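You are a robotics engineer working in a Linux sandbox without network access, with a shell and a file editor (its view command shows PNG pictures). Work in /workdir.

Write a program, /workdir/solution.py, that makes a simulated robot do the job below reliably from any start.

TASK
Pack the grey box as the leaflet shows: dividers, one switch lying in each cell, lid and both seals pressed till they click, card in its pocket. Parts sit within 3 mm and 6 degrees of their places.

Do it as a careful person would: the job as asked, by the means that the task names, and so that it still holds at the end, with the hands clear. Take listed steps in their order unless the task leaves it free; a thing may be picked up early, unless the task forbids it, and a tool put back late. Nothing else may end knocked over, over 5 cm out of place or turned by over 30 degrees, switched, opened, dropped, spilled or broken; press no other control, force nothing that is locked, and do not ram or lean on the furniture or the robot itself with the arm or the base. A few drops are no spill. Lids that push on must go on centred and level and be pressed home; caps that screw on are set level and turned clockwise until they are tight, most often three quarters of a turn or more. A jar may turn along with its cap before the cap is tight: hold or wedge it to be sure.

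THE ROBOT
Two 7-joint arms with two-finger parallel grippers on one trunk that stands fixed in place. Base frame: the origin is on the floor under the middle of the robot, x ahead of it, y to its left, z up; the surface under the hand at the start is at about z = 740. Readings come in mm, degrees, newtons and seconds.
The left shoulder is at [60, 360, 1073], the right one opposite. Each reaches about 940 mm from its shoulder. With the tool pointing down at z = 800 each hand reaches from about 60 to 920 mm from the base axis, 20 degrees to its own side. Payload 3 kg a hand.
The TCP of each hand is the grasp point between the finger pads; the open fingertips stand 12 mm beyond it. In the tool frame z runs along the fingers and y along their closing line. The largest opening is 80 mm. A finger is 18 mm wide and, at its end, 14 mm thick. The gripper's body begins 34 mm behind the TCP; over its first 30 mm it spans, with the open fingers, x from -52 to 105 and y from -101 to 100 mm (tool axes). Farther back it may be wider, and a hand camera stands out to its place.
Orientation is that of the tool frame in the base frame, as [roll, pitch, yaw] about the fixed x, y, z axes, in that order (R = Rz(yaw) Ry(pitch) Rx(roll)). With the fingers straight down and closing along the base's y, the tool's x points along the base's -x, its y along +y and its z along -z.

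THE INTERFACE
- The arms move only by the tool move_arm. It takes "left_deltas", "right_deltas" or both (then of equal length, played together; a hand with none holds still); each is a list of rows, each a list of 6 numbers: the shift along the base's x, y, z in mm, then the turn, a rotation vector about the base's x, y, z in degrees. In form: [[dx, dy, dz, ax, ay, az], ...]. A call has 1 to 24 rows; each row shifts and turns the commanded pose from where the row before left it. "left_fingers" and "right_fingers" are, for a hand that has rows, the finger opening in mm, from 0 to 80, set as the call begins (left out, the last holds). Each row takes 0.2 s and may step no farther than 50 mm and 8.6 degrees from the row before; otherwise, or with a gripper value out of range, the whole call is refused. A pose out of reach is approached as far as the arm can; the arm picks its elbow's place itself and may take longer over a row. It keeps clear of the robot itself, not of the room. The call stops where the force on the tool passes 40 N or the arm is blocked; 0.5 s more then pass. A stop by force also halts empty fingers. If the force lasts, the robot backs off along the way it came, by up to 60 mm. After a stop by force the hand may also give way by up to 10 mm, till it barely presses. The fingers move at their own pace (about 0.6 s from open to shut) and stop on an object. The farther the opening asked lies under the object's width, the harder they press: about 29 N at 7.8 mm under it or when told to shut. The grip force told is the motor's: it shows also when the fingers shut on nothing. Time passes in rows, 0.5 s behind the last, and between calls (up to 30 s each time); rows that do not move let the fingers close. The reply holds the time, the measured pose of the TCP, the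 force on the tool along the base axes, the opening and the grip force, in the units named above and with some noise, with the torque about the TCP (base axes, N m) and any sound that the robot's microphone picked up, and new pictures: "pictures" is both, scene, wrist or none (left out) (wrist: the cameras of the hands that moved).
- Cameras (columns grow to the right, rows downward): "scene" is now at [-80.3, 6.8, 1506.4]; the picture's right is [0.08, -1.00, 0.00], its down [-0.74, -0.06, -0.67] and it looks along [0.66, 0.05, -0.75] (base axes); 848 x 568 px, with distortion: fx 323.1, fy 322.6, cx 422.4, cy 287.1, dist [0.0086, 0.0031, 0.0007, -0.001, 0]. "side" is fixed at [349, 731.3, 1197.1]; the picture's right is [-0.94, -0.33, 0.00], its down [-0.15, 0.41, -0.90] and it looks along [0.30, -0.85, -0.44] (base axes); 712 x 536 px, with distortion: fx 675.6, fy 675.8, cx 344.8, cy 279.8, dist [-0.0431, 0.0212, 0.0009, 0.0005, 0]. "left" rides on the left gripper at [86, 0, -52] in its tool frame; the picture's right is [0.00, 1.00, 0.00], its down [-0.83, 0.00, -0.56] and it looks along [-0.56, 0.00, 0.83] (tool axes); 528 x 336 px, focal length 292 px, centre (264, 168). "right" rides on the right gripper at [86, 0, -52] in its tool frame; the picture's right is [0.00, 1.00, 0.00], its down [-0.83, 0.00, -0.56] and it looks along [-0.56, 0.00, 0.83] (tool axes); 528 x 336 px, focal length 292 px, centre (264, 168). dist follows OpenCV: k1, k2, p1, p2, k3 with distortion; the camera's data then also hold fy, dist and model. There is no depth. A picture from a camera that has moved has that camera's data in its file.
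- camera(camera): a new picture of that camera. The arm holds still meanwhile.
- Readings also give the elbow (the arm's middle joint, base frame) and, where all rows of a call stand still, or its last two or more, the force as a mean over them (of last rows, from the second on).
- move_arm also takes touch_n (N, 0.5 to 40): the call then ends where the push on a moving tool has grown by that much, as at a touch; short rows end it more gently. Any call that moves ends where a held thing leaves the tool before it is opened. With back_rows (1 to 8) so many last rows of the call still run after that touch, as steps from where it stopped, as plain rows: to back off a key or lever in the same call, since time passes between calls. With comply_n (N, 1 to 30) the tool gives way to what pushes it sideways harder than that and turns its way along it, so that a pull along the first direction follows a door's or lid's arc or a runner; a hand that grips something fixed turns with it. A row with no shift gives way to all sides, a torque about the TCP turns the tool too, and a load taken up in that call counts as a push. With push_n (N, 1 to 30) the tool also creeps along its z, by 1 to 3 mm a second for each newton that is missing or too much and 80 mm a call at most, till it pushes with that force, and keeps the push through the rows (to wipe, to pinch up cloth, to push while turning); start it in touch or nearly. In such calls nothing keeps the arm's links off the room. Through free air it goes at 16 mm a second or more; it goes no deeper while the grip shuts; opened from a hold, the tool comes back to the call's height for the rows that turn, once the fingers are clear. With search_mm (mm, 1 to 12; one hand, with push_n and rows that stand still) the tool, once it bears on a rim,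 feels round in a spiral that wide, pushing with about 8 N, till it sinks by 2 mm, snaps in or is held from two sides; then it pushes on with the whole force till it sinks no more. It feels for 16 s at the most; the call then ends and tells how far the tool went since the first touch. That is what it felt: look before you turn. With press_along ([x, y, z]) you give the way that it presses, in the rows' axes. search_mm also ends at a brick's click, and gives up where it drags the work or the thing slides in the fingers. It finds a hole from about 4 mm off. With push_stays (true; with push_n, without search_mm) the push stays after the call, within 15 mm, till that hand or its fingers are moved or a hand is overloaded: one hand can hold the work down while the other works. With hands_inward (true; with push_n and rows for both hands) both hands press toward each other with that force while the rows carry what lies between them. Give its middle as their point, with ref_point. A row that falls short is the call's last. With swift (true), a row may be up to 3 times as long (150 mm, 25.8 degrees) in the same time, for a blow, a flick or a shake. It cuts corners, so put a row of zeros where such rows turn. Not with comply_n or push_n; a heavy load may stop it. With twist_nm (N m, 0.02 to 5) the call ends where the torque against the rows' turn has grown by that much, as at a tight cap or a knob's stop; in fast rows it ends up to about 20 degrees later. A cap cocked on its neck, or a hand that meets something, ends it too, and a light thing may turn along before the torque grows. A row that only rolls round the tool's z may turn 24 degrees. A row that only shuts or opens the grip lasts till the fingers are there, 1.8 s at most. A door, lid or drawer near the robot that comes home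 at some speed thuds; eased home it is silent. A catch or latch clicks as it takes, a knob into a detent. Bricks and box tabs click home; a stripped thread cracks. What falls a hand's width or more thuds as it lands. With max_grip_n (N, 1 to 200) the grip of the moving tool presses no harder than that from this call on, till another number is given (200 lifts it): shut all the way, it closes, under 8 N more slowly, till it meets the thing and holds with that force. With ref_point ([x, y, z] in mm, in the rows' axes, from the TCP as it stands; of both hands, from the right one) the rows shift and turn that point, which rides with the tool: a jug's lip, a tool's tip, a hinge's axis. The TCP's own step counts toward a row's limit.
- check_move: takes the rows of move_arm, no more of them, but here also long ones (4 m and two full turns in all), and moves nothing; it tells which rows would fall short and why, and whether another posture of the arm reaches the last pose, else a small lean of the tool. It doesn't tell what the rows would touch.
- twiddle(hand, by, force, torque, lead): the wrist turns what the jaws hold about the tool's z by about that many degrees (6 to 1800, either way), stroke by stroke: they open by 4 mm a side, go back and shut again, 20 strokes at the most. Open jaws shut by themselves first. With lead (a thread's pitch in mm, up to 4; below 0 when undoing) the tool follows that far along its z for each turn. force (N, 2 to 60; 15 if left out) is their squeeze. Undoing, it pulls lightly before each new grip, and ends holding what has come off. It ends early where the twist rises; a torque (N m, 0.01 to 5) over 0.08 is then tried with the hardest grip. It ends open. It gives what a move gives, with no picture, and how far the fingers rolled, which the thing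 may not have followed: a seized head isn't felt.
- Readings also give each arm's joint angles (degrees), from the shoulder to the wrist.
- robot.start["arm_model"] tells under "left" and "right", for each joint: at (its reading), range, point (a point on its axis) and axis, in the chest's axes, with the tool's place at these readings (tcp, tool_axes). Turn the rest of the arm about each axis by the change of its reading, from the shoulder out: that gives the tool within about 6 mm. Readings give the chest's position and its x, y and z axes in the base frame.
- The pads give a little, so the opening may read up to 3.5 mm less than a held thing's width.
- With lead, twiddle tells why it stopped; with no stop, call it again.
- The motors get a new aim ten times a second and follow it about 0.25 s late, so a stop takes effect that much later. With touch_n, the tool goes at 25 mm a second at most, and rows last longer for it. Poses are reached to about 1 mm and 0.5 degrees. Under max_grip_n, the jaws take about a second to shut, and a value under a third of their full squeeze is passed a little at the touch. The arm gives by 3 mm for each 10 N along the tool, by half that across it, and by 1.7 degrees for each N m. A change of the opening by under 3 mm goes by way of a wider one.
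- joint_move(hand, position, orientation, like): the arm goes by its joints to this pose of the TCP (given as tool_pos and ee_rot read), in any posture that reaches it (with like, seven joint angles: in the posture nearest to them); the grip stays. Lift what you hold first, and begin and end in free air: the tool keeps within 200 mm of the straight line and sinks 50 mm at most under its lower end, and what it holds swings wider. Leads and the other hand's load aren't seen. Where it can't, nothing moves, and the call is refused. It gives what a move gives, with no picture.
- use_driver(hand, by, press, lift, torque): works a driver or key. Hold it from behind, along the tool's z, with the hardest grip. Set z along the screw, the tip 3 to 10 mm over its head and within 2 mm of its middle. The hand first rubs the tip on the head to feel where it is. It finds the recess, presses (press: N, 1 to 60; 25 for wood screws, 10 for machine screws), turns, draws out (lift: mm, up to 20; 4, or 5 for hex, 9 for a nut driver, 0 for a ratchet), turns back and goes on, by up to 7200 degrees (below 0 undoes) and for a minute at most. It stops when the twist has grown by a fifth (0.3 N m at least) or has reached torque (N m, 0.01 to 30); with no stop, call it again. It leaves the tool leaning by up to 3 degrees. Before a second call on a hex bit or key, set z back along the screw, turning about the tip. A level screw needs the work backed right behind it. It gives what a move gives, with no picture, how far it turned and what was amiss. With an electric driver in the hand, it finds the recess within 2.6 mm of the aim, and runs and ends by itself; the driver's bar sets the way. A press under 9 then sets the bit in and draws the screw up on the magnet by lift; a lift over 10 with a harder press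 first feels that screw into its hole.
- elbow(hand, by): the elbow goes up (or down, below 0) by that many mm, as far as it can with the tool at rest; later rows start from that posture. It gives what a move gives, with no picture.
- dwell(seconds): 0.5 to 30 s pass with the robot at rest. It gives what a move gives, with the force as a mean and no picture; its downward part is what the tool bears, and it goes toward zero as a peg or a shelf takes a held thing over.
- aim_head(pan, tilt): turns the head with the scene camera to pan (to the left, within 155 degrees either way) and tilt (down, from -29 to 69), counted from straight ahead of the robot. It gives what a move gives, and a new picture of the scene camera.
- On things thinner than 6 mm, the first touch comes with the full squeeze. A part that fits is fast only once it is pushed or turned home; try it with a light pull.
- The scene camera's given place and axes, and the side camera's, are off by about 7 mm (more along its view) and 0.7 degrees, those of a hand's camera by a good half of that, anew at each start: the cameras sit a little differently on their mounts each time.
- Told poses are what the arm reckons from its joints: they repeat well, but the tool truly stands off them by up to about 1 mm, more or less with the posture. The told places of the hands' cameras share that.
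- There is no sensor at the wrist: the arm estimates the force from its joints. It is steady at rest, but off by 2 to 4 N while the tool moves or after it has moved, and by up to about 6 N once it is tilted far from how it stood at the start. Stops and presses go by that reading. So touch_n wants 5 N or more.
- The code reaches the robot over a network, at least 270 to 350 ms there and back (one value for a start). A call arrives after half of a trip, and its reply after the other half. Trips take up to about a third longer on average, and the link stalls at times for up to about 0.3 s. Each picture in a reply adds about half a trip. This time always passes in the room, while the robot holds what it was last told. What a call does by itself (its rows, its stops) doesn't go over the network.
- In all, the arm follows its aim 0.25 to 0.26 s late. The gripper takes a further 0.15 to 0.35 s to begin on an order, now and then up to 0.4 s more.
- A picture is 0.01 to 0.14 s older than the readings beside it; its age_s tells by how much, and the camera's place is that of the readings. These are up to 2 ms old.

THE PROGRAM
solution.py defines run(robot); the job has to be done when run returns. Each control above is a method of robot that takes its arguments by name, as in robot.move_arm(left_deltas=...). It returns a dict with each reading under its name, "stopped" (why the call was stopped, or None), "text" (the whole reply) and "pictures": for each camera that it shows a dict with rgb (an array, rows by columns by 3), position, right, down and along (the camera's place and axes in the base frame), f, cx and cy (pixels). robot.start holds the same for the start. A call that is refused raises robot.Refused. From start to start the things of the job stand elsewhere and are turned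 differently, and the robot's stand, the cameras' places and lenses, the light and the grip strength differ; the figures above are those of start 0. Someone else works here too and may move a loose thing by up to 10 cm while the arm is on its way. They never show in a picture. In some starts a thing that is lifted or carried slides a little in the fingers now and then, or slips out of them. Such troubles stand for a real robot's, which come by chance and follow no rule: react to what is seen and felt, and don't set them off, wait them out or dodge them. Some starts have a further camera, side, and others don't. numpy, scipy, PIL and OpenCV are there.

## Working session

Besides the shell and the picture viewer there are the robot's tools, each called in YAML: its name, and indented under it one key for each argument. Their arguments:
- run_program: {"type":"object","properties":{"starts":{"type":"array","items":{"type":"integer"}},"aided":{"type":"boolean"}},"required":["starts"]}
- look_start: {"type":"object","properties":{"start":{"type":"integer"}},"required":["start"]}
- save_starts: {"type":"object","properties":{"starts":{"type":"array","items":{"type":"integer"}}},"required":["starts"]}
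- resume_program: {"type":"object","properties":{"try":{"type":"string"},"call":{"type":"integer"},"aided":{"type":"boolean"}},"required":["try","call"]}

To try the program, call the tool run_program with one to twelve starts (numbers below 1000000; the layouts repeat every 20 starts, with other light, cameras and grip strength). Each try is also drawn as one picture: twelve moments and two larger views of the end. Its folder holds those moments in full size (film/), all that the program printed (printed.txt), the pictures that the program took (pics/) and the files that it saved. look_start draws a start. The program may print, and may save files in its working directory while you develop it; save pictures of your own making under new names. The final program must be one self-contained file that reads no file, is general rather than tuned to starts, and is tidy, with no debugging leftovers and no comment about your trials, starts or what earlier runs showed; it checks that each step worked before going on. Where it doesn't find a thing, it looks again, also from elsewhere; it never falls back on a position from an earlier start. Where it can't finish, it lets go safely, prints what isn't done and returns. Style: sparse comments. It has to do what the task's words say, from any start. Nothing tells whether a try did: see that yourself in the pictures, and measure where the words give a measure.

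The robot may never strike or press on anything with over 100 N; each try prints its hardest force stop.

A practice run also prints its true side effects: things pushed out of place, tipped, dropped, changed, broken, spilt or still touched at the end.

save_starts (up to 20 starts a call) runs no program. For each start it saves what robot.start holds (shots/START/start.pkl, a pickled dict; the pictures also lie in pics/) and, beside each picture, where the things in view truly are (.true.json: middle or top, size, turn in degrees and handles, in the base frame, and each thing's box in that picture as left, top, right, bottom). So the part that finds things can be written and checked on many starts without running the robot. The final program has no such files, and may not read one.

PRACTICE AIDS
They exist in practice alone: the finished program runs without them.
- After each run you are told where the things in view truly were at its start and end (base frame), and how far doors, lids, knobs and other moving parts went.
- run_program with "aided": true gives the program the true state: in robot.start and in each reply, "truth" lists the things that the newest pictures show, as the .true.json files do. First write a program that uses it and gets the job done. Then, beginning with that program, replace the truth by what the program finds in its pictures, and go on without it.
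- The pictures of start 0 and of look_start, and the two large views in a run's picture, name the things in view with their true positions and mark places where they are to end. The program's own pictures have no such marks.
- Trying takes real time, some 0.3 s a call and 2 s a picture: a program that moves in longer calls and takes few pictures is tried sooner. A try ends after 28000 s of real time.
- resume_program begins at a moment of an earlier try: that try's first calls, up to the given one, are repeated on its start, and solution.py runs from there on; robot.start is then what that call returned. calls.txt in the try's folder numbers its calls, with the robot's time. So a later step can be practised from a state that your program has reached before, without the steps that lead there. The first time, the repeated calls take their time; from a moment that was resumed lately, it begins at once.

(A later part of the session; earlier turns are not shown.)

```bash
cd /workdir && cat src/f_bench.py src/g_plan.py
```

```text
# ---------------------------------------------------------------- what lies where

MARGINS = {0: 40, 1: 6, 2: 4, 4: 3, 8: 1}
TOUCHING = sum(MARGINS.values())


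@cache
def hand_points(opening=0):
    """Points on the gripper's body, the camera and, given their opening, the fingers."""
    underside = list(itertools.product((-7, 7), range(-84, 85, 12), [-34]))
    points = np.vstack([hand_shape(opening).point, underside])
    return points if opening else points[points[:, 2] < -30]


class Bench:
    """The box, the parts and the free table, as the hands' cameras have seen them."""

    CORNER, SIZE = np.array([100, -620]), np.array([1000, 1240])
    UNSEEN, HIDDEN, TAKEN, FREE = range(4)

    def __init__(self, arms):
        self.arms, self.parts = arms, []
        self.box = self.rack = self.measured_by = None
        self.ground = np.float32(np.dstack(np.meshgrid(*map(np.arange, self.SIZE))) + self.CORNER)
        self.sights = np.zeros(self.ground.shape[:2], np.uint8)

    def loose(self, kind):
        return [part for part in self.parts if part.kind is kind and not part.slot]

    def bodies(self, *but):
        """The shapes and poses of all that is known, but for the given parts or shapes."""
        known = [(part.shape, self.box @ part.place if part.slot else part.pose) for part in self.parts if part not in but]
        return known + [(shape, pose) for shape, pose in ((BOX, self.box), (RACK, self.rack))
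                        if pose is not None and shape not in but]

    def shell(self):
        """The box with its dividers and lid as one shape, and all that may hide it."""
        fixed = [part for part in self.parts if part.slot and part.shape in (SHORT, LONG, LID)]
        return joined(BOX, [(part.shape, part.place) for part in fixed]), self.bodies(BOX, *fixed)

    def over_box(self, part):
        return bool(np.all(abs(apply(inv(self.box), part.middle)[:2]) < (105, 70)))

    def other(self, arm):
        return self.arms[arm is self.arms[0]]

    def route(self, arm, goal, height=90):
        """The lowest way to the goal on which the hand and its load keep well above everything."""
        crowding, points = self.crowding(arm.load), hand_points(80)
        if arm.load:
            points = np.vstack([hand_points(arm.load.width), apply(inv(arm.load.grasp), arm.load.kind.footprint)])
        for level in np.arange(height, max(320, height + 1), 25):
            way = arm.way(goal, level)
            if all(crowding(apply(raised(pose, -10), points)) < 1 for pose in arm.path(*way[:2], 20)):
                break
        return way

    def park(self, arm):
        place = upright(500, 560 * arm.sign, TABLE + 270)
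        if norm(step_between(arm.aim, place)) > 5:
            arm.go(*arm.way(place, 260))
            if abs(arm.joints[2]) > 35:
                arm.unwind()

    def use(self, arm):
        self.park(self.other(arm))
        if abs(arm.joints[2]) > 70 and not arm.load:
            self.park(arm)

    def overlook(self, arm, x, y, height=300, heading=0.0):
        """A picture from above that has the given point of the table near its middle."""
        self.use(arm)
        pose = shift(x, y, TABLE + height - 52) @ turn(z=heading * arm.sign) @ shift(86 - 0.55 * height) @ DOWN
        crowding = self.crowding(arm.load)
        for _ in range(40):
            if arm.strain(pose) + crowding(apply(pose, hand_points(80))) < 8:
                break
            out = (pose[:3, 3] - arm.shoulder)[:2]
            pose = shift(*unit(out) * 15 * np.sign(400 - norm(out))) @ pose
        return arm.look(*self.route(arm, pose, height - 52), fingers=None if arm.load else 80)

    def circle(self, x, y):
        """Three pictures of a place from different sides."""
        arm = self.arms[int(y < 0)]
        return [self.overlook(arm, x, y, 190, heading) for heading in (0, -75, -150)]

    def spot(self, view, shape, near, radius, blinds):
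        """The fits of all upright things of this shape that the view shows, best first."""
        found = []
        spread = (shape.radius / 20 + 1,) * 2 + (shape.radius / 25, 0.5, 0.5, 4)
        for score, pose in search(view, shape, np.eye(4), near, radius, blinds):
            if score > 0.35:
                ways = (pose, pose @ turn(z=180)) if shape.solids[0] is BOX.solids[0] else (pose,)
                fit = max((Fit([view], shape, way, spread, blinds) for way in ways), key=lambda f: f.evidence)
                found.append((fit.support + score / 2, fit))
        return [fit for merit, fit in sorted(found, key=lambda entry: -entry[0]) if merit > 1.08]

    def find_box(self, arm):
        for x, y in ((610, -50), (520, -50), (720, -50), (600, 150), (600, -250)):
            view = self.overlook(arm, x, y, 380)
            fits = self.spot(view, self.shell()[0], (x, y), 300, [(arm.load.shape, arm.load.pose)] if arm.load else [])
            if fits:
                self.box = shift(*view.onto(fits[0].pose[:3, 3], TABLE)) @ turn(z=yaw_of(fits[0].pose))
                return
        raise Trouble('the box was not found')

    def measure_box(self, arm):
        """A picture of the whole box. Each arm has to measure for itself, since the two differ by a little."""
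        for _ in range(2):
            view = self.overlook(arm, *self.box[:2, 3], 190)
            if self.track_box([view]):
                self.measured_by = arm
                return view
            self.find_box(arm)
        raise Trouble('the box could not be measured')

    def calibrate(self, arm):
        self.use(arm)
        views, fits = [], []
        for heading, height in ((0, 120), (-75, 140), (-150, 130), (-110, 120), (-35, 140), (40, 130)):
            pose = upright(*self.box[:2, 3], TABLE + height, heading * arm.sign)
            while arm.strain(pose) > 9 and pose[0, 3] > 400:
                pose = shift(-10, 5 * arm.sign) @ pose
            views.append(arm.look(*arm.way(pose, 120), fingers=80))
            rough = Fit(views[-1:], BOX, self.box, (9, 9, 7, 0.4, 0.4, 1.5))
            fits.append(Fit(views[-1:], BOX, rough.pose, (3, 3, 3, 0.5, 0.5, 0.5)))
            note('calib', fits[-1].support, six_of(fits[-1].pose), fit=fits[-1])  # dev
            if fits[-1].support < 0.65:
                views, fits = [], []
                self.find_box(arm)
            if len(fits) == 3:
                self.box, self.measured_by = calibrate(arm, views, fits), arm
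                note('mount', six_of(inv(MOUNT) @ arm.mount), six_of(self.box))  # dev
                return views
        raise Trouble('the box could not be measured')

    def survey(self):
        self.find_box(self.arms[1])
        views = []
        for arm in self.arms[::-1]:
            views += self.calibrate(arm)
            x, y = self.box[:2, 3] + (0, 20 + 160 * arm.sign)
            views += [self.overlook(arm, x + ahead, y) for ahead in (110, -30, -170)]
        self.find_rack(views)
        for view in views:
            for kind in (BOX_LID, DOOR_SWITCH, PUSH_SEAL):
                self.discover(view, kind)
        for view in views:
            self.chart(view)

    def discover(self, view, kind):
        """Adds the upright parts of this kind that the view shows and that are not yet known."""
        for fit in self.spot(view, kind.shape, *view.field, self.bodies()):
            part = Part(kind, fit.pose)
            if all(norm(part.middle - other.middle) > kind.shape.radius for other in self.loose(kind)):
                note('found', kind.name, fit.support, six_of(fit.pose), fit=fit)  # dev
                self.parts.append(part)

    def find_rack(self, views):
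        """The dividers stand in a row behind the card."""
        fits = []
        for view in views:
            for near in view.blobs('pink', TABLE + 30):
                for _, pose in search(view, CARD, shift(z=3), near, 25)[:1]:
                    fits += [Fit([view], FULL_RACK, raised(pose, -3) @ turn(z=yaw), (4, 4, 1, 0.5, 0.5, 4), self.bodies())
                             for yaw in (0, 180)]
        best = max(fits, key=lambda fit: fit.evidence, default=None)
        note('rack', [(round(f.support, 2), f.count) for f in fits])  # dev
        if best and best.support > 0.6:
            self.rack = shift(*best.pose[:2, 3], TABLE) @ turn(z=yaw_of(best.pose))
            kinds = {kind.shape: kind for kind in (KANBAN, SHORT_DIVIDER, LONG_DIVIDER)}
            self.parts += [Part(kinds[shape], self.rack @ shift(0, behind, 3)) for shape, behind in RACK_ROWS]

    def inspect(self, kind, place, last=None):
        """Looks closely at a place. Gives the part of this kind that lies there and was not yet known, if any."""
        count, views = len(self.loose(kind)), self.circle(*place)
        if norm(place - self.box[:2, 3]) < 130 and not self.track_box(views) and kind is not BOX_LID:
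            self.measure_box(views[0].arm)
        if kind.racked and self.rack is None:
            self.find_rack(views)
        merit, fit = 1, last is not None and Fit(views, kind.shape, last, (4, 4, 2, 3, 3, 5), self.bodies())
        if not fit or fit.support < 0.74 or fit.count < 80:
            merit, fit = locate(views, kind.shape, place, 110 + kind.shape.radius, self.bodies(), self.cluttered)
        if merit > 0.65 and fit.support < 0.74:
            place = apply(fit.pose, kind.shape.middle)[:2]
            views = self.circle(*place)
            merit, fit = locate(views, kind.shape, place, 30 + kind.shape.radius, self.bodies(), self.cluttered)
        if merit > 0.8 and fit.support > 0.66 and len(self.loose(kind)) == count:
            note('located', kind.name, merit, fit.support, six_of(inv(self.box) @ fit.pose), fit=fit)  # dev
            pose = right_way_up(views, fit.pose) if kind is KANBAN and 20 < tilt_of(fit.pose) < 160 else fit.pose
            self.parts.append(Part(kind, kind.tidied(pose, self.box)))
        for view in views:
            if len(self.loose(kind)) == count:
                self.discover(view, kind)
        for part in self.loose(kind)[count:]:
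            around = norm(self.ground - part.middle[:2]) < kind.shape.radius + 30
            self.sights[around & (self.sights == self.TAKEN)] = self.UNSEEN
            for view in views:
                self.chart(view)
            return part

    def seek(self, kind, last=None):
        """Finds one more part of this kind. Looks about its last pose first and then all over the table."""
        near = apply(self.box if last is None else last, kind.shape.middle)[:2]
        places = self.box[:2, 3] + np.array(list(itertools.product((-160, 20), (-300, -100, 100, 300))))
        for place in [near, *places[np.argsort(norm(places - near))]]:
            if part := self.inspect(kind, place, last):
                return part
        raise Trouble(f'a {kind.name} is missing')

    def chart(self, view):
        """Notes where the view shows bare table, the yellow tape included."""
        pixels = view.project(np.insert(self.ground, 2, TABLE, axis=2))
        shown = ~view.covered([view.fingers])
        shown, known, blue, yellow = (sample(np.uint8(mask & shown), pixels, how=cv2.INTER_NEAREST) for mask in (
            shown, view.covered(self.bodies()), view.paints['blue'] > 0.5, view.paints['yellow'] > 0.5))
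        tape = yellow & ~known & cv2.morphologyEx(blue | known, cv2.MORPH_CLOSE, np.ones((25, 25)))
        free = cv2.morphologyEx(blue | tape, cv2.MORPH_CLOSE, np.ones((9, 9)))
        sights = np.select([free > 0, known > 0, shown > 0], [self.FREE, self.HIDDEN, self.TAKEN], self.UNSEEN)
        self.sights = np.maximum(self.sights, np.uint8(sights))

    def cells(self, points):
        column, row = np.moveaxis(np.int32(np.clip(points[..., :2] - self.CORNER + 0.5, 0, self.SIZE - 1)), -1, 0)
        return row, column

    def patches(self, *sights):
        """Where the table looks so, leaving out specks."""
        return cv2.morphologyEx(np.uint8(np.isin(self.sights, sights)), cv2.MORPH_OPEN, np.ones((13, 13))) > 0

    def cluttered(self, points):
        return self.patches(self.TAKEN)[self.cells(points)]

    def surroundings(self, clutter):
        """The heights of all that is not known or free: a sloping leaflet at the back, clutter, and a kerb in front."""
        free = self.patches(self.FREE)
        if not free.any():
            return np.zeros_like(self.sights)
        x, middle = self.ground[..., 0], abs(self.ground[:, 0, 1] - self.box[1, 3]) < 150
        edge, foot = np.median(x[0, free[middle].argmax(1)]), np.max(x * free, axis=1)
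        foot = np.maximum(foot, np.median(foot[middle]) - 50)[:, None]
        things = np.where(x < edge + 10, 3, clutter) * (self.patches(self.UNSEEN, self.TAKEN) & (x < foot - 2))
        return np.uint8(np.maximum(np.clip(1.75 * (x - foot), 0, 255), things))

    def heights(self, but=None, clutter=45):
        heights = self.surroundings(clutter)
        solids = [apply(pose, solid.corners) for shape, pose in self.bodies(but) for solid in shape.solids]
        for corners in sorted(solids, key=lambda c: c[:, 2].max()):
            fill(heights, corners[:, :2] - self.CORNER, corners[:, 2].max() - TABLE)
        return heights

    def crowding(self, but=None):
        """Gives a function that adds up a cost for each of the margins round things that some points break.

        Clutter of unknown height is kept away from, but counts as touched only low down.
        """
        likely, sure = self.heights(but), self.heights(but, clutter=10)
        layers = np.dstack([cv2.dilate(likely, cv2.getStructuringElement(cv2.MORPH_ELLIPSE, (2 * margin + 1,) * 2))
                            if margin else sure for margin in MARGINS])

        def cost(points):
            depths = np.max(layers[self.cells(points)] + (TABLE - points[:, 2:]), axis=0)
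            return ramp(depths, -1.5, 0) @ list(MARGINS.values()) + max(depths[0], 0)

        return cost

    def clearings(self, part):
        """Points near the box where there may be room to set the part down."""
        room = cv2.distanceTransform(np.uint8(self.heights(part) == 0), cv2.DIST_L2, 5)
        points = self.ground[::25, ::25][room[::25, ::25] > part.kind.footprint[:, 1].max() + 18]
        return points[np.argsort(norm(points - self.box[:2, 3] + (80, 0)))[:80]]

    def track(self, views, part):
        """Measures a part anew; tells whether it is still about where it was. A packed part may be hidden."""
        pose = self.box @ part.place if part.slot else part.pose
        play, lean = 0.5 if part.slot and part.kind.racked else 4, 3 if part.kind is KANBAN else 0.3
        frame = shift(*apply(pose, part.shape.middle * (1, 1, 0))) @ turn(z=yaw_of(pose))
        fit = Fit(views, part.shape, pose, (play, play, 0.6, lean, 0.3, 0.75 * play), self.bodies(part), frame)
        note('track', part.kind.name, fit.support, fit.count, fit.x, fit=fit)  # dev
        part.pose = fit.pose if fit.support > 0.62 else pose
        return fit.support > 0.62 or bool(part.slot) and fit.count < 40

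    def track_box(self, views, play=3.0, adopt=True):
        shell, blinds = self.shell()
        fit = Fit(views, shell, self.box, (play, play, 0.7, 0.15, 0.15, play / 3), blinds)
        note('box', play, fit.support, fit.count, fit.x, fit=fit)  # dev
        if fit.support > 0.6 and adopt:
            self.box = levelled(fit.pose, (0, 0, 40))
        if views[0].arm is not self.measured_by:
            self.measured_by = None
        return fit.support > 0.6


# ---------------------------------------------------------------- choosing a hand, a hold and a way

# goal is where the part is brought: a place in the box, or else a pose. hold is the other hand's in a handover.
Move = namedtuple('Move', 'cost how goal hold', defaults=[None])
Plan = namedtuple('Plan', 'cost arm hold move', defaults=[None])
AWKWARD, DETOUR, HANDOVER, SHUFFLE = 12, 2, 15, 45
STAND_OFF = 120


def cheapest(options):
    return sorted((option for option in options if option.cost < np.inf), key=lambda option: option.cost)


def gap_between(first, second):
    """How near two hands come to each other as they reach for the same part and leave it."""
    gaps = []
    for a, b in ((first, second), (second, first)):
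        swept = np.vstack([hand_points(b.width + b.room) - (0, 0, back) for back in (0, 15, 45)])
        gaps.append(hand_shape(a.width).clearance(apply(inv(a.grasp) @ b.grasp, swept)).min())
    return min(gaps)


class Planner:
    """Weighs the ways to bring a part to a slot: straight, by way of the table, or by way of the other hand."""

    def __init__(self, bench, part, slot, crowding):
        self.bench, self.part, self.kind, self.slot, self.crowding = bench, part, part.kind, slot, crowding
        self.known_stops = {}

    def effort(self, arm, tool, opening=0):
        cost = arm.strain(tool) + (180 - tilt_of(tool)) / 12
        crowding = self.crowding(apply(tool, hand_points(opening))) if cost < np.inf else 0
        return cost + crowding if crowding < TOUCHING + 3 else np.inf

    def taking(self, arm, hold, pose):
        return hold.cost + self.effort(arm, pose @ hold.grasp, hold.width + hold.room)

    def takings(self, holds):
        return cheapest(Plan(self.taking(arm, hold, self.part.pose) + 2 * self.part.tried.count(id(hold)), arm, hold)
                        for hold in holds for arm in self.bench.arms)

    def packings(self, arm, hold):
        return cheapest(Move(self.effort(arm, self.bench.box @ place @ hold.grasp), 'pack', place)
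                        for place in self.slot.places)

    @cached_property
    def stopovers(self):
        """Upright poses on the table, each with the cost of packing the part from there."""
        lasts = [plan for arm in self.bench.arms for plan in cheapest(
            Plan(move.cost + hold.cost, arm, hold, move) for hold in self.kind.grasps for move in self.packings(arm, hold))[:2]]
        stops = []
        for (x, y), yaw in itertools.product(self.bench.clearings(self.part), range(0, 360, 30)):
            pose = shift(x, y, TABLE) @ turn(z=yaw + yaw_of(self.bench.box))
            cost = min((last.move.cost + self.taking(last.arm, last.hold, pose) for last in lasts), default=np.inf)
            cost += self.crowding(apply(raised(pose, 2), self.kind.footprint)) + norm((x, y) - self.part.middle[:2]) / 300
            stops.append(Move(cost + DETOUR, 'set down', pose))
        return [stop for stop in cheapest(stops) if stop.cost < 40]

    def stops(self, arm, hold):
        key = arm, hold.grasp.tobytes()
        if key not in self.known_stops:
            best = []
            for stop in self.stopovers if self.kind.stands and tilt_of(hold.grasp) > 128 else ():
                if best and stop.cost + 1 > best[0].cost:
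                    break
                effort = self.effort(arm, stop.goal @ hold.grasp, hold.width + 10)
                best = cheapest(best + [stop._replace(cost=stop.cost + effort)])[:1]
            self.known_stops[key] = best
        return self.known_stops[key]

    def meetings(self, arm, hold, second):
        """Poses at which both hands reach the part, each from its own side."""
        def cost(pose):
            return sum(max(self.effort(hand, pose @ held.grasp @ shift(z=-back)) for back in (0, STAND_OFF))
                       for hand, held in ((arm, hold), (self.bench.other(arm), second)))

        mine, theirs = hold.grasp[:3, 2], second.grasp[:3, 2]
        way = np.eye(4)
        way[:3, :3] = Rotation.align_vectors([(0, 0, -1), (0, -arm.sign, 0)], [
            unit(mine + theirs - 0.1 * hold.grasp[:3, 0]), unit(mine - theirs)])[0].as_matrix()
        poses = [(shift(x, 0, TABLE + 160) @ turn(z=yaw) @ way @ shift(*-self.part.shape.middle), abs(yaw) / 40)
                 for x in (440, 510, 580) for yaw in range(-60, 61, 20)]
        return cheapest(Move(cost(pose) + askew, 'hand over', pose, second) for pose, askew in poses)[:3]

    def handovers(self, arm, hold):
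        taker, moves = self.bench.other(arm), []
        for second in self.kind.holds:
            if tilt_of(second.grasp) < 128 or second.room < 10 or hold.grasp[:3, 2] @ second.grasp[:3, 2] > 0.3:
                continue
            gap = gap_between(hold, second)
            if gap > 3:
                cost = HANDOVER + second.cost + 10 * ramp(gap, 12, 3)
                ends = self.packings(taker, second) if self.kind.fits(second.grasp) else self.stops(taker, second)
                moves += [move._replace(cost=move.cost + cost + end.cost)
                          for end in ends[:1] for move in self.meetings(arm, hold, second)]
        return moves

    def shuffles(self, arm, hold):
        """Ways to lay the part, tilted as it is, where there is more room."""
        part, lean = self.part, lean_of(self.part.pose @ hold.grasp)
        tilted = turn(*-lean * (norm(lean) > 45)) @ part.pose
        centred = shift(*-apply(tilted, part.shape.middle)[:2], -apply(tilted, part.shape.corners)[:, 2].min()) @ tilted
        poses = [shift(x, y, TABLE) @ turn(z=yaw) @ centred for x, y in self.bench.clearings(part) for yaw in range(0, 360, 45)]
        return [Move(SHUFFLE + self.effort(arm, raised(pose, 4) @ hold.grasp, 80)
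                     + 2 * self.crowding(apply(raised(pose, 2), part.shape.point)), 'set down', pose) for pose in poses]

    def moves(self, arm, hold, may_pack):
        """What a hand can do with the part in this hold, cheapest first."""
        moves = self.packings(arm, hold) if may_pack and self.kind.fits(hold.grasp) else []
        yield from (move for move in moves if move.cost < AWKWARD)
        moves = [move for move in moves if move.cost >= AWKWARD] + self.stops(arm, hold) + self.shuffles(arm, hold)
        yield from cheapest(moves + (self.handovers(arm, hold) if may_pack else []))[:12]

    def drags(self, goal):
        """Ways to drag the part to the goal, with the shut fingers pressed on its top."""
        part, plans = self.part, []
        way = [stepped(part.pose, share * step_between(part.pose, goal)) for share in np.linspace(0, 1, 5)]
        corners = apply(part.pose, part.shape.corners)
        top = shift(*corners[corners[:, 2] > corners[:, 2].max() - 1.5].mean(0)) @ turn(z=yaw_of(part.pose))
        for arm, x, y, yaw in itertools.product(self.bench.arms, (0, -8, 8), (0, -5, 5), range(0, 360, 30)):
            grasp = inv(part.pose) @ top @ upright(x, y, 12.5, yaw)
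            cost = max(self.effort(arm, pose @ grasp, 1) for pose in way)
            cost += abs(wrap(yaw - 90, 180)) / 25 + (abs(x) + 3 * abs(y)) / 5 + (arm is not self.bench.measured_by)
            plans.append(Plan(cost, arm, Hold(grasp, 0), Move(cost, 'drag', goal)))
        return cheapest(plans)[:4]

    @cached_property
    def corrections(self):
        """Drags for a switch that lies in the cell, but not quite in its place."""
        goal = self.bench.box @ self.slot.places[0]
        near = np.all(abs(step_between(goal, self.part.pose)) < (15, 15, 3, 13, 13, 35))
        return self.drags(goal) if near and self.kind is DOOR_SWITCH else []

    def freeings(self, cost):
        """Drags to where it would cost clearly less than this to take the part."""
        def unhindered(step):
            shares = np.arange(1, 0.1, -12 / norm(step[:2]))
            return all(self.crowding(apply(raised(stepped(part.pose, share * step), 2), core)) < TOUCHING for share in shares)

        def rated(step):
            goal = stepped(part.pose, step)
            costs = [hold.cost + self.crowding(apply(goal @ hold.grasp, hand_points(hold.width + hold.room))) for hold in holds]
            return Move(min(costs, default=np.inf) + norm(step) / 15, 'drag', goal)

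        part = self.part
        core = 0.93 * part.shape.point + 0.07 * part.shape.middle
        holds = [hold for hold in self.kind.holds if tilt_of(part.pose @ hold.grasp) > 150]
        steps = np.random.default_rng(part.corrections).normal(size=(5000, 6)) * (18, 18, 0, 0, 0, 18)
        moves = cheapest(map(rated, itertools.islice(filter(unhindered, steps), 250)))
        return [plan for move in moves[:5] if move.cost + 5 < cost for plan in self.drags(move.goal)]

    @cached_property
    def direct(self):
        return self.corrections or cheapest(plan._replace(cost=plan.cost + move.cost, move=move)
                                            for plan in self.takings(self.kind.grasps)
                                            for move in self.packings(plan.arm, plan.hold)[:1])

    def plans(self):
        """Ways to go about the part, best first, each with the move that would follow."""
        yield from (plan for plan in self.direct[:6] if plan.cost < AWKWARD or self.corrections)
        plans, takings = [plan for plan in self.direct if plan.cost >= AWKWARD], self.takings(self.kind.holds)
        easiest = min([plan.cost for plan in takings] + [TOUCHING])
        rolls = self.kind is PUSH_SEAL and not self.part.tried
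        if easiest > AWKWARD + 10 * rolls:
            yield from self.freeings(easiest)
        for rank, plan in enumerate(takings[:60]):
            moves = (self.stops(plan.arm, plan.hold) + (self.shuffles(plan.arm, plan.hold) if rank < 2 else [])
                     + (self.handovers(plan.arm, plan.hold) if rank < 12 and tilt_of(self.part.pose) > 20 else []))
            plans += [plan._replace(cost=plan.cost + move.cost, move=move) for move in cheapest(moves)[:1]]
        yield from cheapest(plans)[:20]
```

```bash
cd /workdir && cat src/e_kinds.py src/b_models.py
```

```text
# ---------------------------------------------------------------- how the parts are held and where they go

# grasp is the tool's pose in the part's frame, width what lies between the pads and room how much wider they open.
Hold = namedtuple('Hold', 'grasp width cost room', defaults=[0.0, 10.0])
# A slot has one or more places that look alike. lean is how the part is tilted from its place as it is let go.
Slot = namedtuple('Slot', 'step kind places lean')


def pinches(point, frames, pitches, width, cost=0.0, back=6.0, room=10.0):
    """Holds that close along the y of each frame, pitched about it, with the TCP that far back from the point."""
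    return [Hold(shift(*point) @ frame @ DOWN @ turn(y=pitch) @ shift(z=-back), width, cost, room)
            for frame in frames for pitch in pitches]


def rocked(angle, y, z):
    """A turn toward +y about the line along x at this y and z."""
    return shift(0, y, z) @ turn(x=-angle) @ shift(0, -y, -z)


def descent(*heights, x=0.0, y=0.0):
    return [(x, y, height) for height in heights]


class Kind:
    """A part goes into the box in one of its grasps; the other holds serve to bring it into a better place first.

    It is lowered by way of the stages, each an offset from its seat. presses are the forces to try, if it has to click.
    play scales how far it may have slid along the pads and swung between them.
    """

    def __init__(self, name, shape, grasps, others, stages, presses=(), play=1):
        self.name, self.shape, self.grasps, self.play = name, shape, grasps, play
        self.stages, self.hover, self.presses = stages, stages[0][2], presses
        self.racked, self.stands = shape in (SHORT, LONG, CARD), shape not in (SEAL, CARD)
        self.holds = grasps + [hold for hold in others if
                               hand_shape(hold.width + 2).clearance(apply(inv(hold.grasp), shape.point)).min() > 0]
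        ticks = [np.linspace(-half, half, int(half / 2) + 2) for half in shape.corners[:, :2].max(0)]
        self.footprint = np.array(list(itertools.product(*ticks, [0])))

    def fits(self, grasp):
        """Whether the part can go into the box as it is held."""
        steps = np.array([step_between(hold.grasp, grasp) for hold in self.grasps]) / (self.play, 1, 1, 1, self.play, 1)
        return np.any((norm(steps[:, :3]) < 5) & (norm(steps[:, 3:]) < 5.5))

    def tidied(self, pose, box):
        """Of the poses that look alike, the one that suits the holds and places; upright if it nearly is."""
        if self.shape is SEAL:
            pose = pose @ turn(z=np.degrees(np.arctan2(pose[2, 1], pose[2, 0])))
        if self.racked:
            pose = max((pose @ way for way in ALONG_Y), key=lambda turned: turned[:3, 0] @ box[:3, 0])
        return levelled(pose, self.shape.middle) if tilt_of(pose) < 4 else pose


AHEAD, ABOUT = [np.eye(4)], [turn(z=180)]
ALONG_Y, ALONG_X = AHEAD + ABOUT, [turn(z=90), turn(z=-90)]
ALONG_Z, ANY_SIDE = [turn(x=90), turn(x=-90)], [turn(z=yaw) for yaw in range(0, 360, 15)]
STRAIGHT, LEANING, ROUND = (0, 10, -10), (20, -20, 30, -30, 40, -40), range(0, 360, 15)


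def divider_kind(name, shape, off, pitches):
    grasps = pinches((-off, 0, 24), AHEAD, pitches, 3) + pinches((off, 0, 24), ABOUT, pitches, 3)
    others = []
    for x in np.array([-1, -0.4, 0.4, 1]) * shape.corners[:, 0].max() * 0.8:
        others += pinches((x, 0, 16), ALONG_Y, ROUND, 3, cost=1, back=13)
        others += pinches((x, 0, 16), ALONG_Z, (0, 180), 32, cost=3, back=TIP, room=8)
    return Kind(name, shape, grasps, others, descent(48, 39, 33) + [(2, 0, 32.5), (-2, 0, 31.5)] + descent(30, -3))


def switch_kind():
    def also_narrow(holds):
        return holds + [hold._replace(room=6, cost=hold.cost + 4) for hold in holds]

    grasps = pinches((14.5, -6.1, 21), AHEAD, STRAIGHT, 7.4) + pinches((14.5, -6.1, 21), ABOUT, STRAIGHT, 7.4, cost=3)
    others = (pinches((14.5, -6.1, 19), ALONG_Y, LEANING, 7.4, cost=1, back=4)
              + pinches((14.5, -6.1, 11.1), ALONG_Y, ROUND, 7.4, cost=1, back=13.5)
              + pinches((-8.35, 8, 11.1), ALONG_X, ROUND, 23.5, cost=1, back=8)
              + pinches((-13.8, 16, 11.1), ALONG_Z, ROUND, 13, cost=2, back=8)
              + pinches((6, -6.1, 11.1), ALONG_Z, ROUND, 21.6, cost=3, back=8)
              + pinches((0, -6.1, 11.1), ALONG_X, ROUND, 49.4, cost=5, back=7))
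    return Kind('switch', SWITCH, also_narrow(grasps), also_narrow(others), descent(46, 40, 15, 0))


SHORT_DIVIDER = divider_kind('short divider', SHORT, 16, STRAIGHT + LEANING[:2])
LONG_DIVIDER = divider_kind('long divider', LONG, 12, STRAIGHT)
DOOR_SWITCH = switch_kind()
BOX_LID = Kind('lid', LID, pinches((0, 0, 17), ALONG_Y, STRAIGHT + LEANING[:2], 9.8),
               pinches((0, 0, 19), ALONG_Y, LEANING[2:], 9.8),
               descent(28, 18, 10, 4), (20, 27, 30, 33, 35, 37))
PUSH_SEAL = Kind('seal', SEAL, pinches((0, 0, 21.5), ANY_SIDE, STRAIGHT + LEANING[:4], 13.2),
                 pinches((0, 0, 0.8), ALONG_Y, range(60, 121, 15), 4.6, back=7.7)
                 + pinches((0, 0, 0.8), ALONG_Y, range(240, 301, 15), 4.6, back=7.7)
                 + pinches((0, 0, 3), ANY_SIDE[::2], range(140, 221, 20), 4.6, back=7)
                 + pinches((0, 0, 20), ALONG_Y, ROUND, 13.2, cost=1, back=7.7)
                 + pinches((0, 0, 12.5), ALONG_Z, ROUND, 25, cost=3, back=7.7),
                 descent(28, 22, 16, 4), (7, 10, 14, 18))
KANBAN = Kind('card', CARD, pinches((0, 0, 47), ALONG_Y, STRAIGHT, 1.5),
              [hold for point in itertools.product((-27, 27), [0], (9, 41)) for hold in pinches(point, ALONG_Y, ROUND, 1.5, 1)]
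              + pinches((0, 0, 11), ALONG_X, (90, -90), 72, cost=4, back=TIP, room=8),
              descent(46, 36, 27, 19, y=-0.7) + descent(16, 0), play=5)


def slots(step, kind, xs, y, z, turns, lean=np.eye(4)):
    return [Slot(step, kind, [shift(x, y, z) @ way for way in turns], lean) for x in xs]


# A switch is tipped in its cell, so that the opening fingers clear the walls.
CELLS = (-64.33, 0, 64.33)
LEAFLET = (slots('the short dividers', SHORT_DIVIDER, (-32.17, 32.17), 0, 4, ALONG_X)
           + slots('the long divider', LONG_DIVIDER, [0], 0, 4, AHEAD)
           + slots('the back row of switches', DOOR_SWITCH, CELLS, 28.25, 4, AHEAD, rocked(7.5, -2.4, 0))
           + slots('the front row of switches', DOOR_SWITCH, CELLS, -28.25, 4, AHEAD, rocked(10, -2.4, 0))
           + slots('the lid', BOX_LID, [0], 0, 33.6, ALONG_Y)
           + slots('the seals', PUSH_SEAL, (-110, 110), 0, 25.2, ANY_SIDE[::2])
           + slots('the card', KANBAN, [0], -66, 4, AHEAD, shift(y=-0.5) @ rocked(3, 0, 0)))


class Part:
    """grasp is the tool's pose in the part's frame while it is held; place is its pose in the box's once packed."""

    def __init__(self, kind, pose):
        self.kind, self.shape, self.pose = kind, kind.shape, pose
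        self.grasp = self.width = self.slot = self.place = None
        self.tried, self.corrections = [], 0

    @property
    def middle(self):
        return apply(self.pose, self.shape.middle)


# ---------------------------------------------------------------- the parts, each about the middle of its foot

def box_shape():
    solids = [block((-95, 95), (-55, 55), (0, 4), 'grey'),
              block((-36.5, 36.5), (-64.3, -58), (1, 26.5), 'grey'),
              block((-36.5, 36.5), (-70, -68.5), (1, 18), 'grey')]
    for s in (1, -1):
        lug = [(s * x, y, z) for x, z in ((98, 12), (98, 33), (118, 33), (118, 26)) for y in (-13, 13)]
        solids += [block((-98, 98), (s * 55, s * 58), (0, 40), 'grey'),
                   block((s * 95, s * 98), (-55, 55), (0, 40), 'grey'),
                   block((s * 36.5, s * 40.5), (-70, -58), (1, 27.5), 'grey'),
                   Solid(lug, 'grey')]
    return Shape(solids, [(ring((x, 0, 33), 3.75, 2, 12), (0, 0, 1)) for x in (-110, 110)])


def divider_shape(half, slots, mouth):
    """A plate with slots that open at the height mouth and end half way up."""
    neck = mouth + np.sign(16 - mouth) * 3
    solids = [block((-half, half), (-1.5, 1.5), (16, 32 - mouth), 'pale', 1.5)]
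    for low, high in zip([-half] + slots, slots + [half]):
        a, b = low in slots, high in slots
        solids.append(Solid([(x, y, z) for gap, z in ((1.9, 16), (1.9, neck), (4.5, mouth))
                             for x in (low + a * gap, high - b * gap) for y in (-1.5, 1.5)], 'pale', 1.5))
    return Shape(solids)


def switch_shape():
    def turned(*rings):
        return Solid(np.vstack([ring((x, y, 11.1), radius, 1, 16) for x, y, radius in rings]), 'black', 1.5)

    return Shape([turned((-14, -9.8, 11.1), (-14, -2.4, 11.1), (14.5, -9.8, 10.5), (14.5, -2.4, 10.5)),
                  turned((-13.4, -9.8, 8.6), (-13.4, -12.3, 10.3), (-13.4, -17.7, 4.7)),
                  turned((-13.4, -17.7, 4.7), (-13.4, -21.2, 4.7)),
                  block((-20.1, -7.5), (-2.4, 21.1), (4.6, 17.6), 'white', 1.5),
                  block((-7.5, -4.6), (-2.4, 12.6), (4.6, 17.6), 'white', 1.5),
                  block((-4.6, 3.4), (-2.4, 15.2), (4.6, 17.6), 'white', 1.5)])


def lid_shape():
    solids = [block((-100.9, 100.9), (-60.95, 60.95), (0, 9.1), 'yellow'),
              block((-29.5, 29.5), (-4.75, 4.75), (9.1, 25), 'yellow')]
    solids += [block((s * 100.9, s * 118), (-13.1, 13.1), (0, 4.55), 'yellow') for s in (1, -1)]
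    return Shape(solids, [(ring((x, 0, 4.55), 3.8, 2, 12), (0, 0, 1)) for x in (-110, 110)])


def seal_shape():
    def turned(*rings):
        return Solid(np.vstack([ring((0, 0, z), radius, 2) for z, radius in rings]), 'red', 1.5)

    return Shape([turned((13, 6.85), (25, 6.85)), turned((0, 1.2), (3, 2.3), (13, 2.3))])


def finger_shape(opening):
    solids = []
    for s in (1, -1):
        pad = s * opening / 2
        solids += [block((-8.8, 8.8), (pad, pad + s * 14.6), (-8, TIP), 'black'),
                   Solid([(x * half, pad + s * y, z) for half, thick, z in ((8.8, 14.6, -8), (10.5, 28, -30), (10.5, 28, -45))
                          for x in (1, -1) for y in (0, thick)], 'white', 4)]
    return Shape(solids)


@cache
def hand_shape(opening):
    """The fingers, the gripper's body, the camera on its stalk and the wrist."""
    body = [(i * x, j * y, z) for x, y, z in ((21, 93, -34), (23, 102, -42), (26, 104, -100)) for i in (1, -1) for j in (1, -1)]
    wrist = np.vstack([ring((0, 0, z), radius, 2, 12) for z, radius in ((-45, 54), (-260, 66))])
    return Shape(finger_shape(opening).solids + [Solid(body, 'white', 8), Solid(wrist, 'white', 13),
                                                 block((72, 113), (-18, 18), (-90, -48), 'black', 8),
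                                                 block((20, 72), (-18, 18), (-115, -60), 'black', 8)])


def finger_marks(opening):
    """The white strips beside the pads, which the hand's camera always sees."""
    return Shape([block((8.49, 8.5), (s * (opening / 2 + 9.57), s * (opening / 2 + 14.57)), (-5.8, 9.83), 'white', 0.5)
                  for s in (1, -1)])


TABLE = 740.0
TIP = 10.5
DOWN = turn(y=180)
MOUNT = shift(86.3, 0, -52.1) @ turn(y=-34.2) @ turn(z=90)
BOX, SWITCH, LID, SEAL = box_shape(), switch_shape(), lid_shape(), seal_shape()
SHORT, LONG = divider_shape(54.5, [0], 32), divider_shape(94.5, [-32.17, 32.17], 0)
CARD = Shape([block((-36, 36), (-1, 1), (0, 50), 'pink', (1.5, 0.08, 1.5))])
RACK = Shape([block((-70, 70), (-9, 112), (0, 3), 'grey')])
RACK_ROWS = ((CARD, 0), (SHORT, 35), (SHORT, 69), (LONG, 103))
FULL_RACK = joined(RACK, [(shape, shift(0, behind, 3)) for shape, behind in RACK_ROWS])
```

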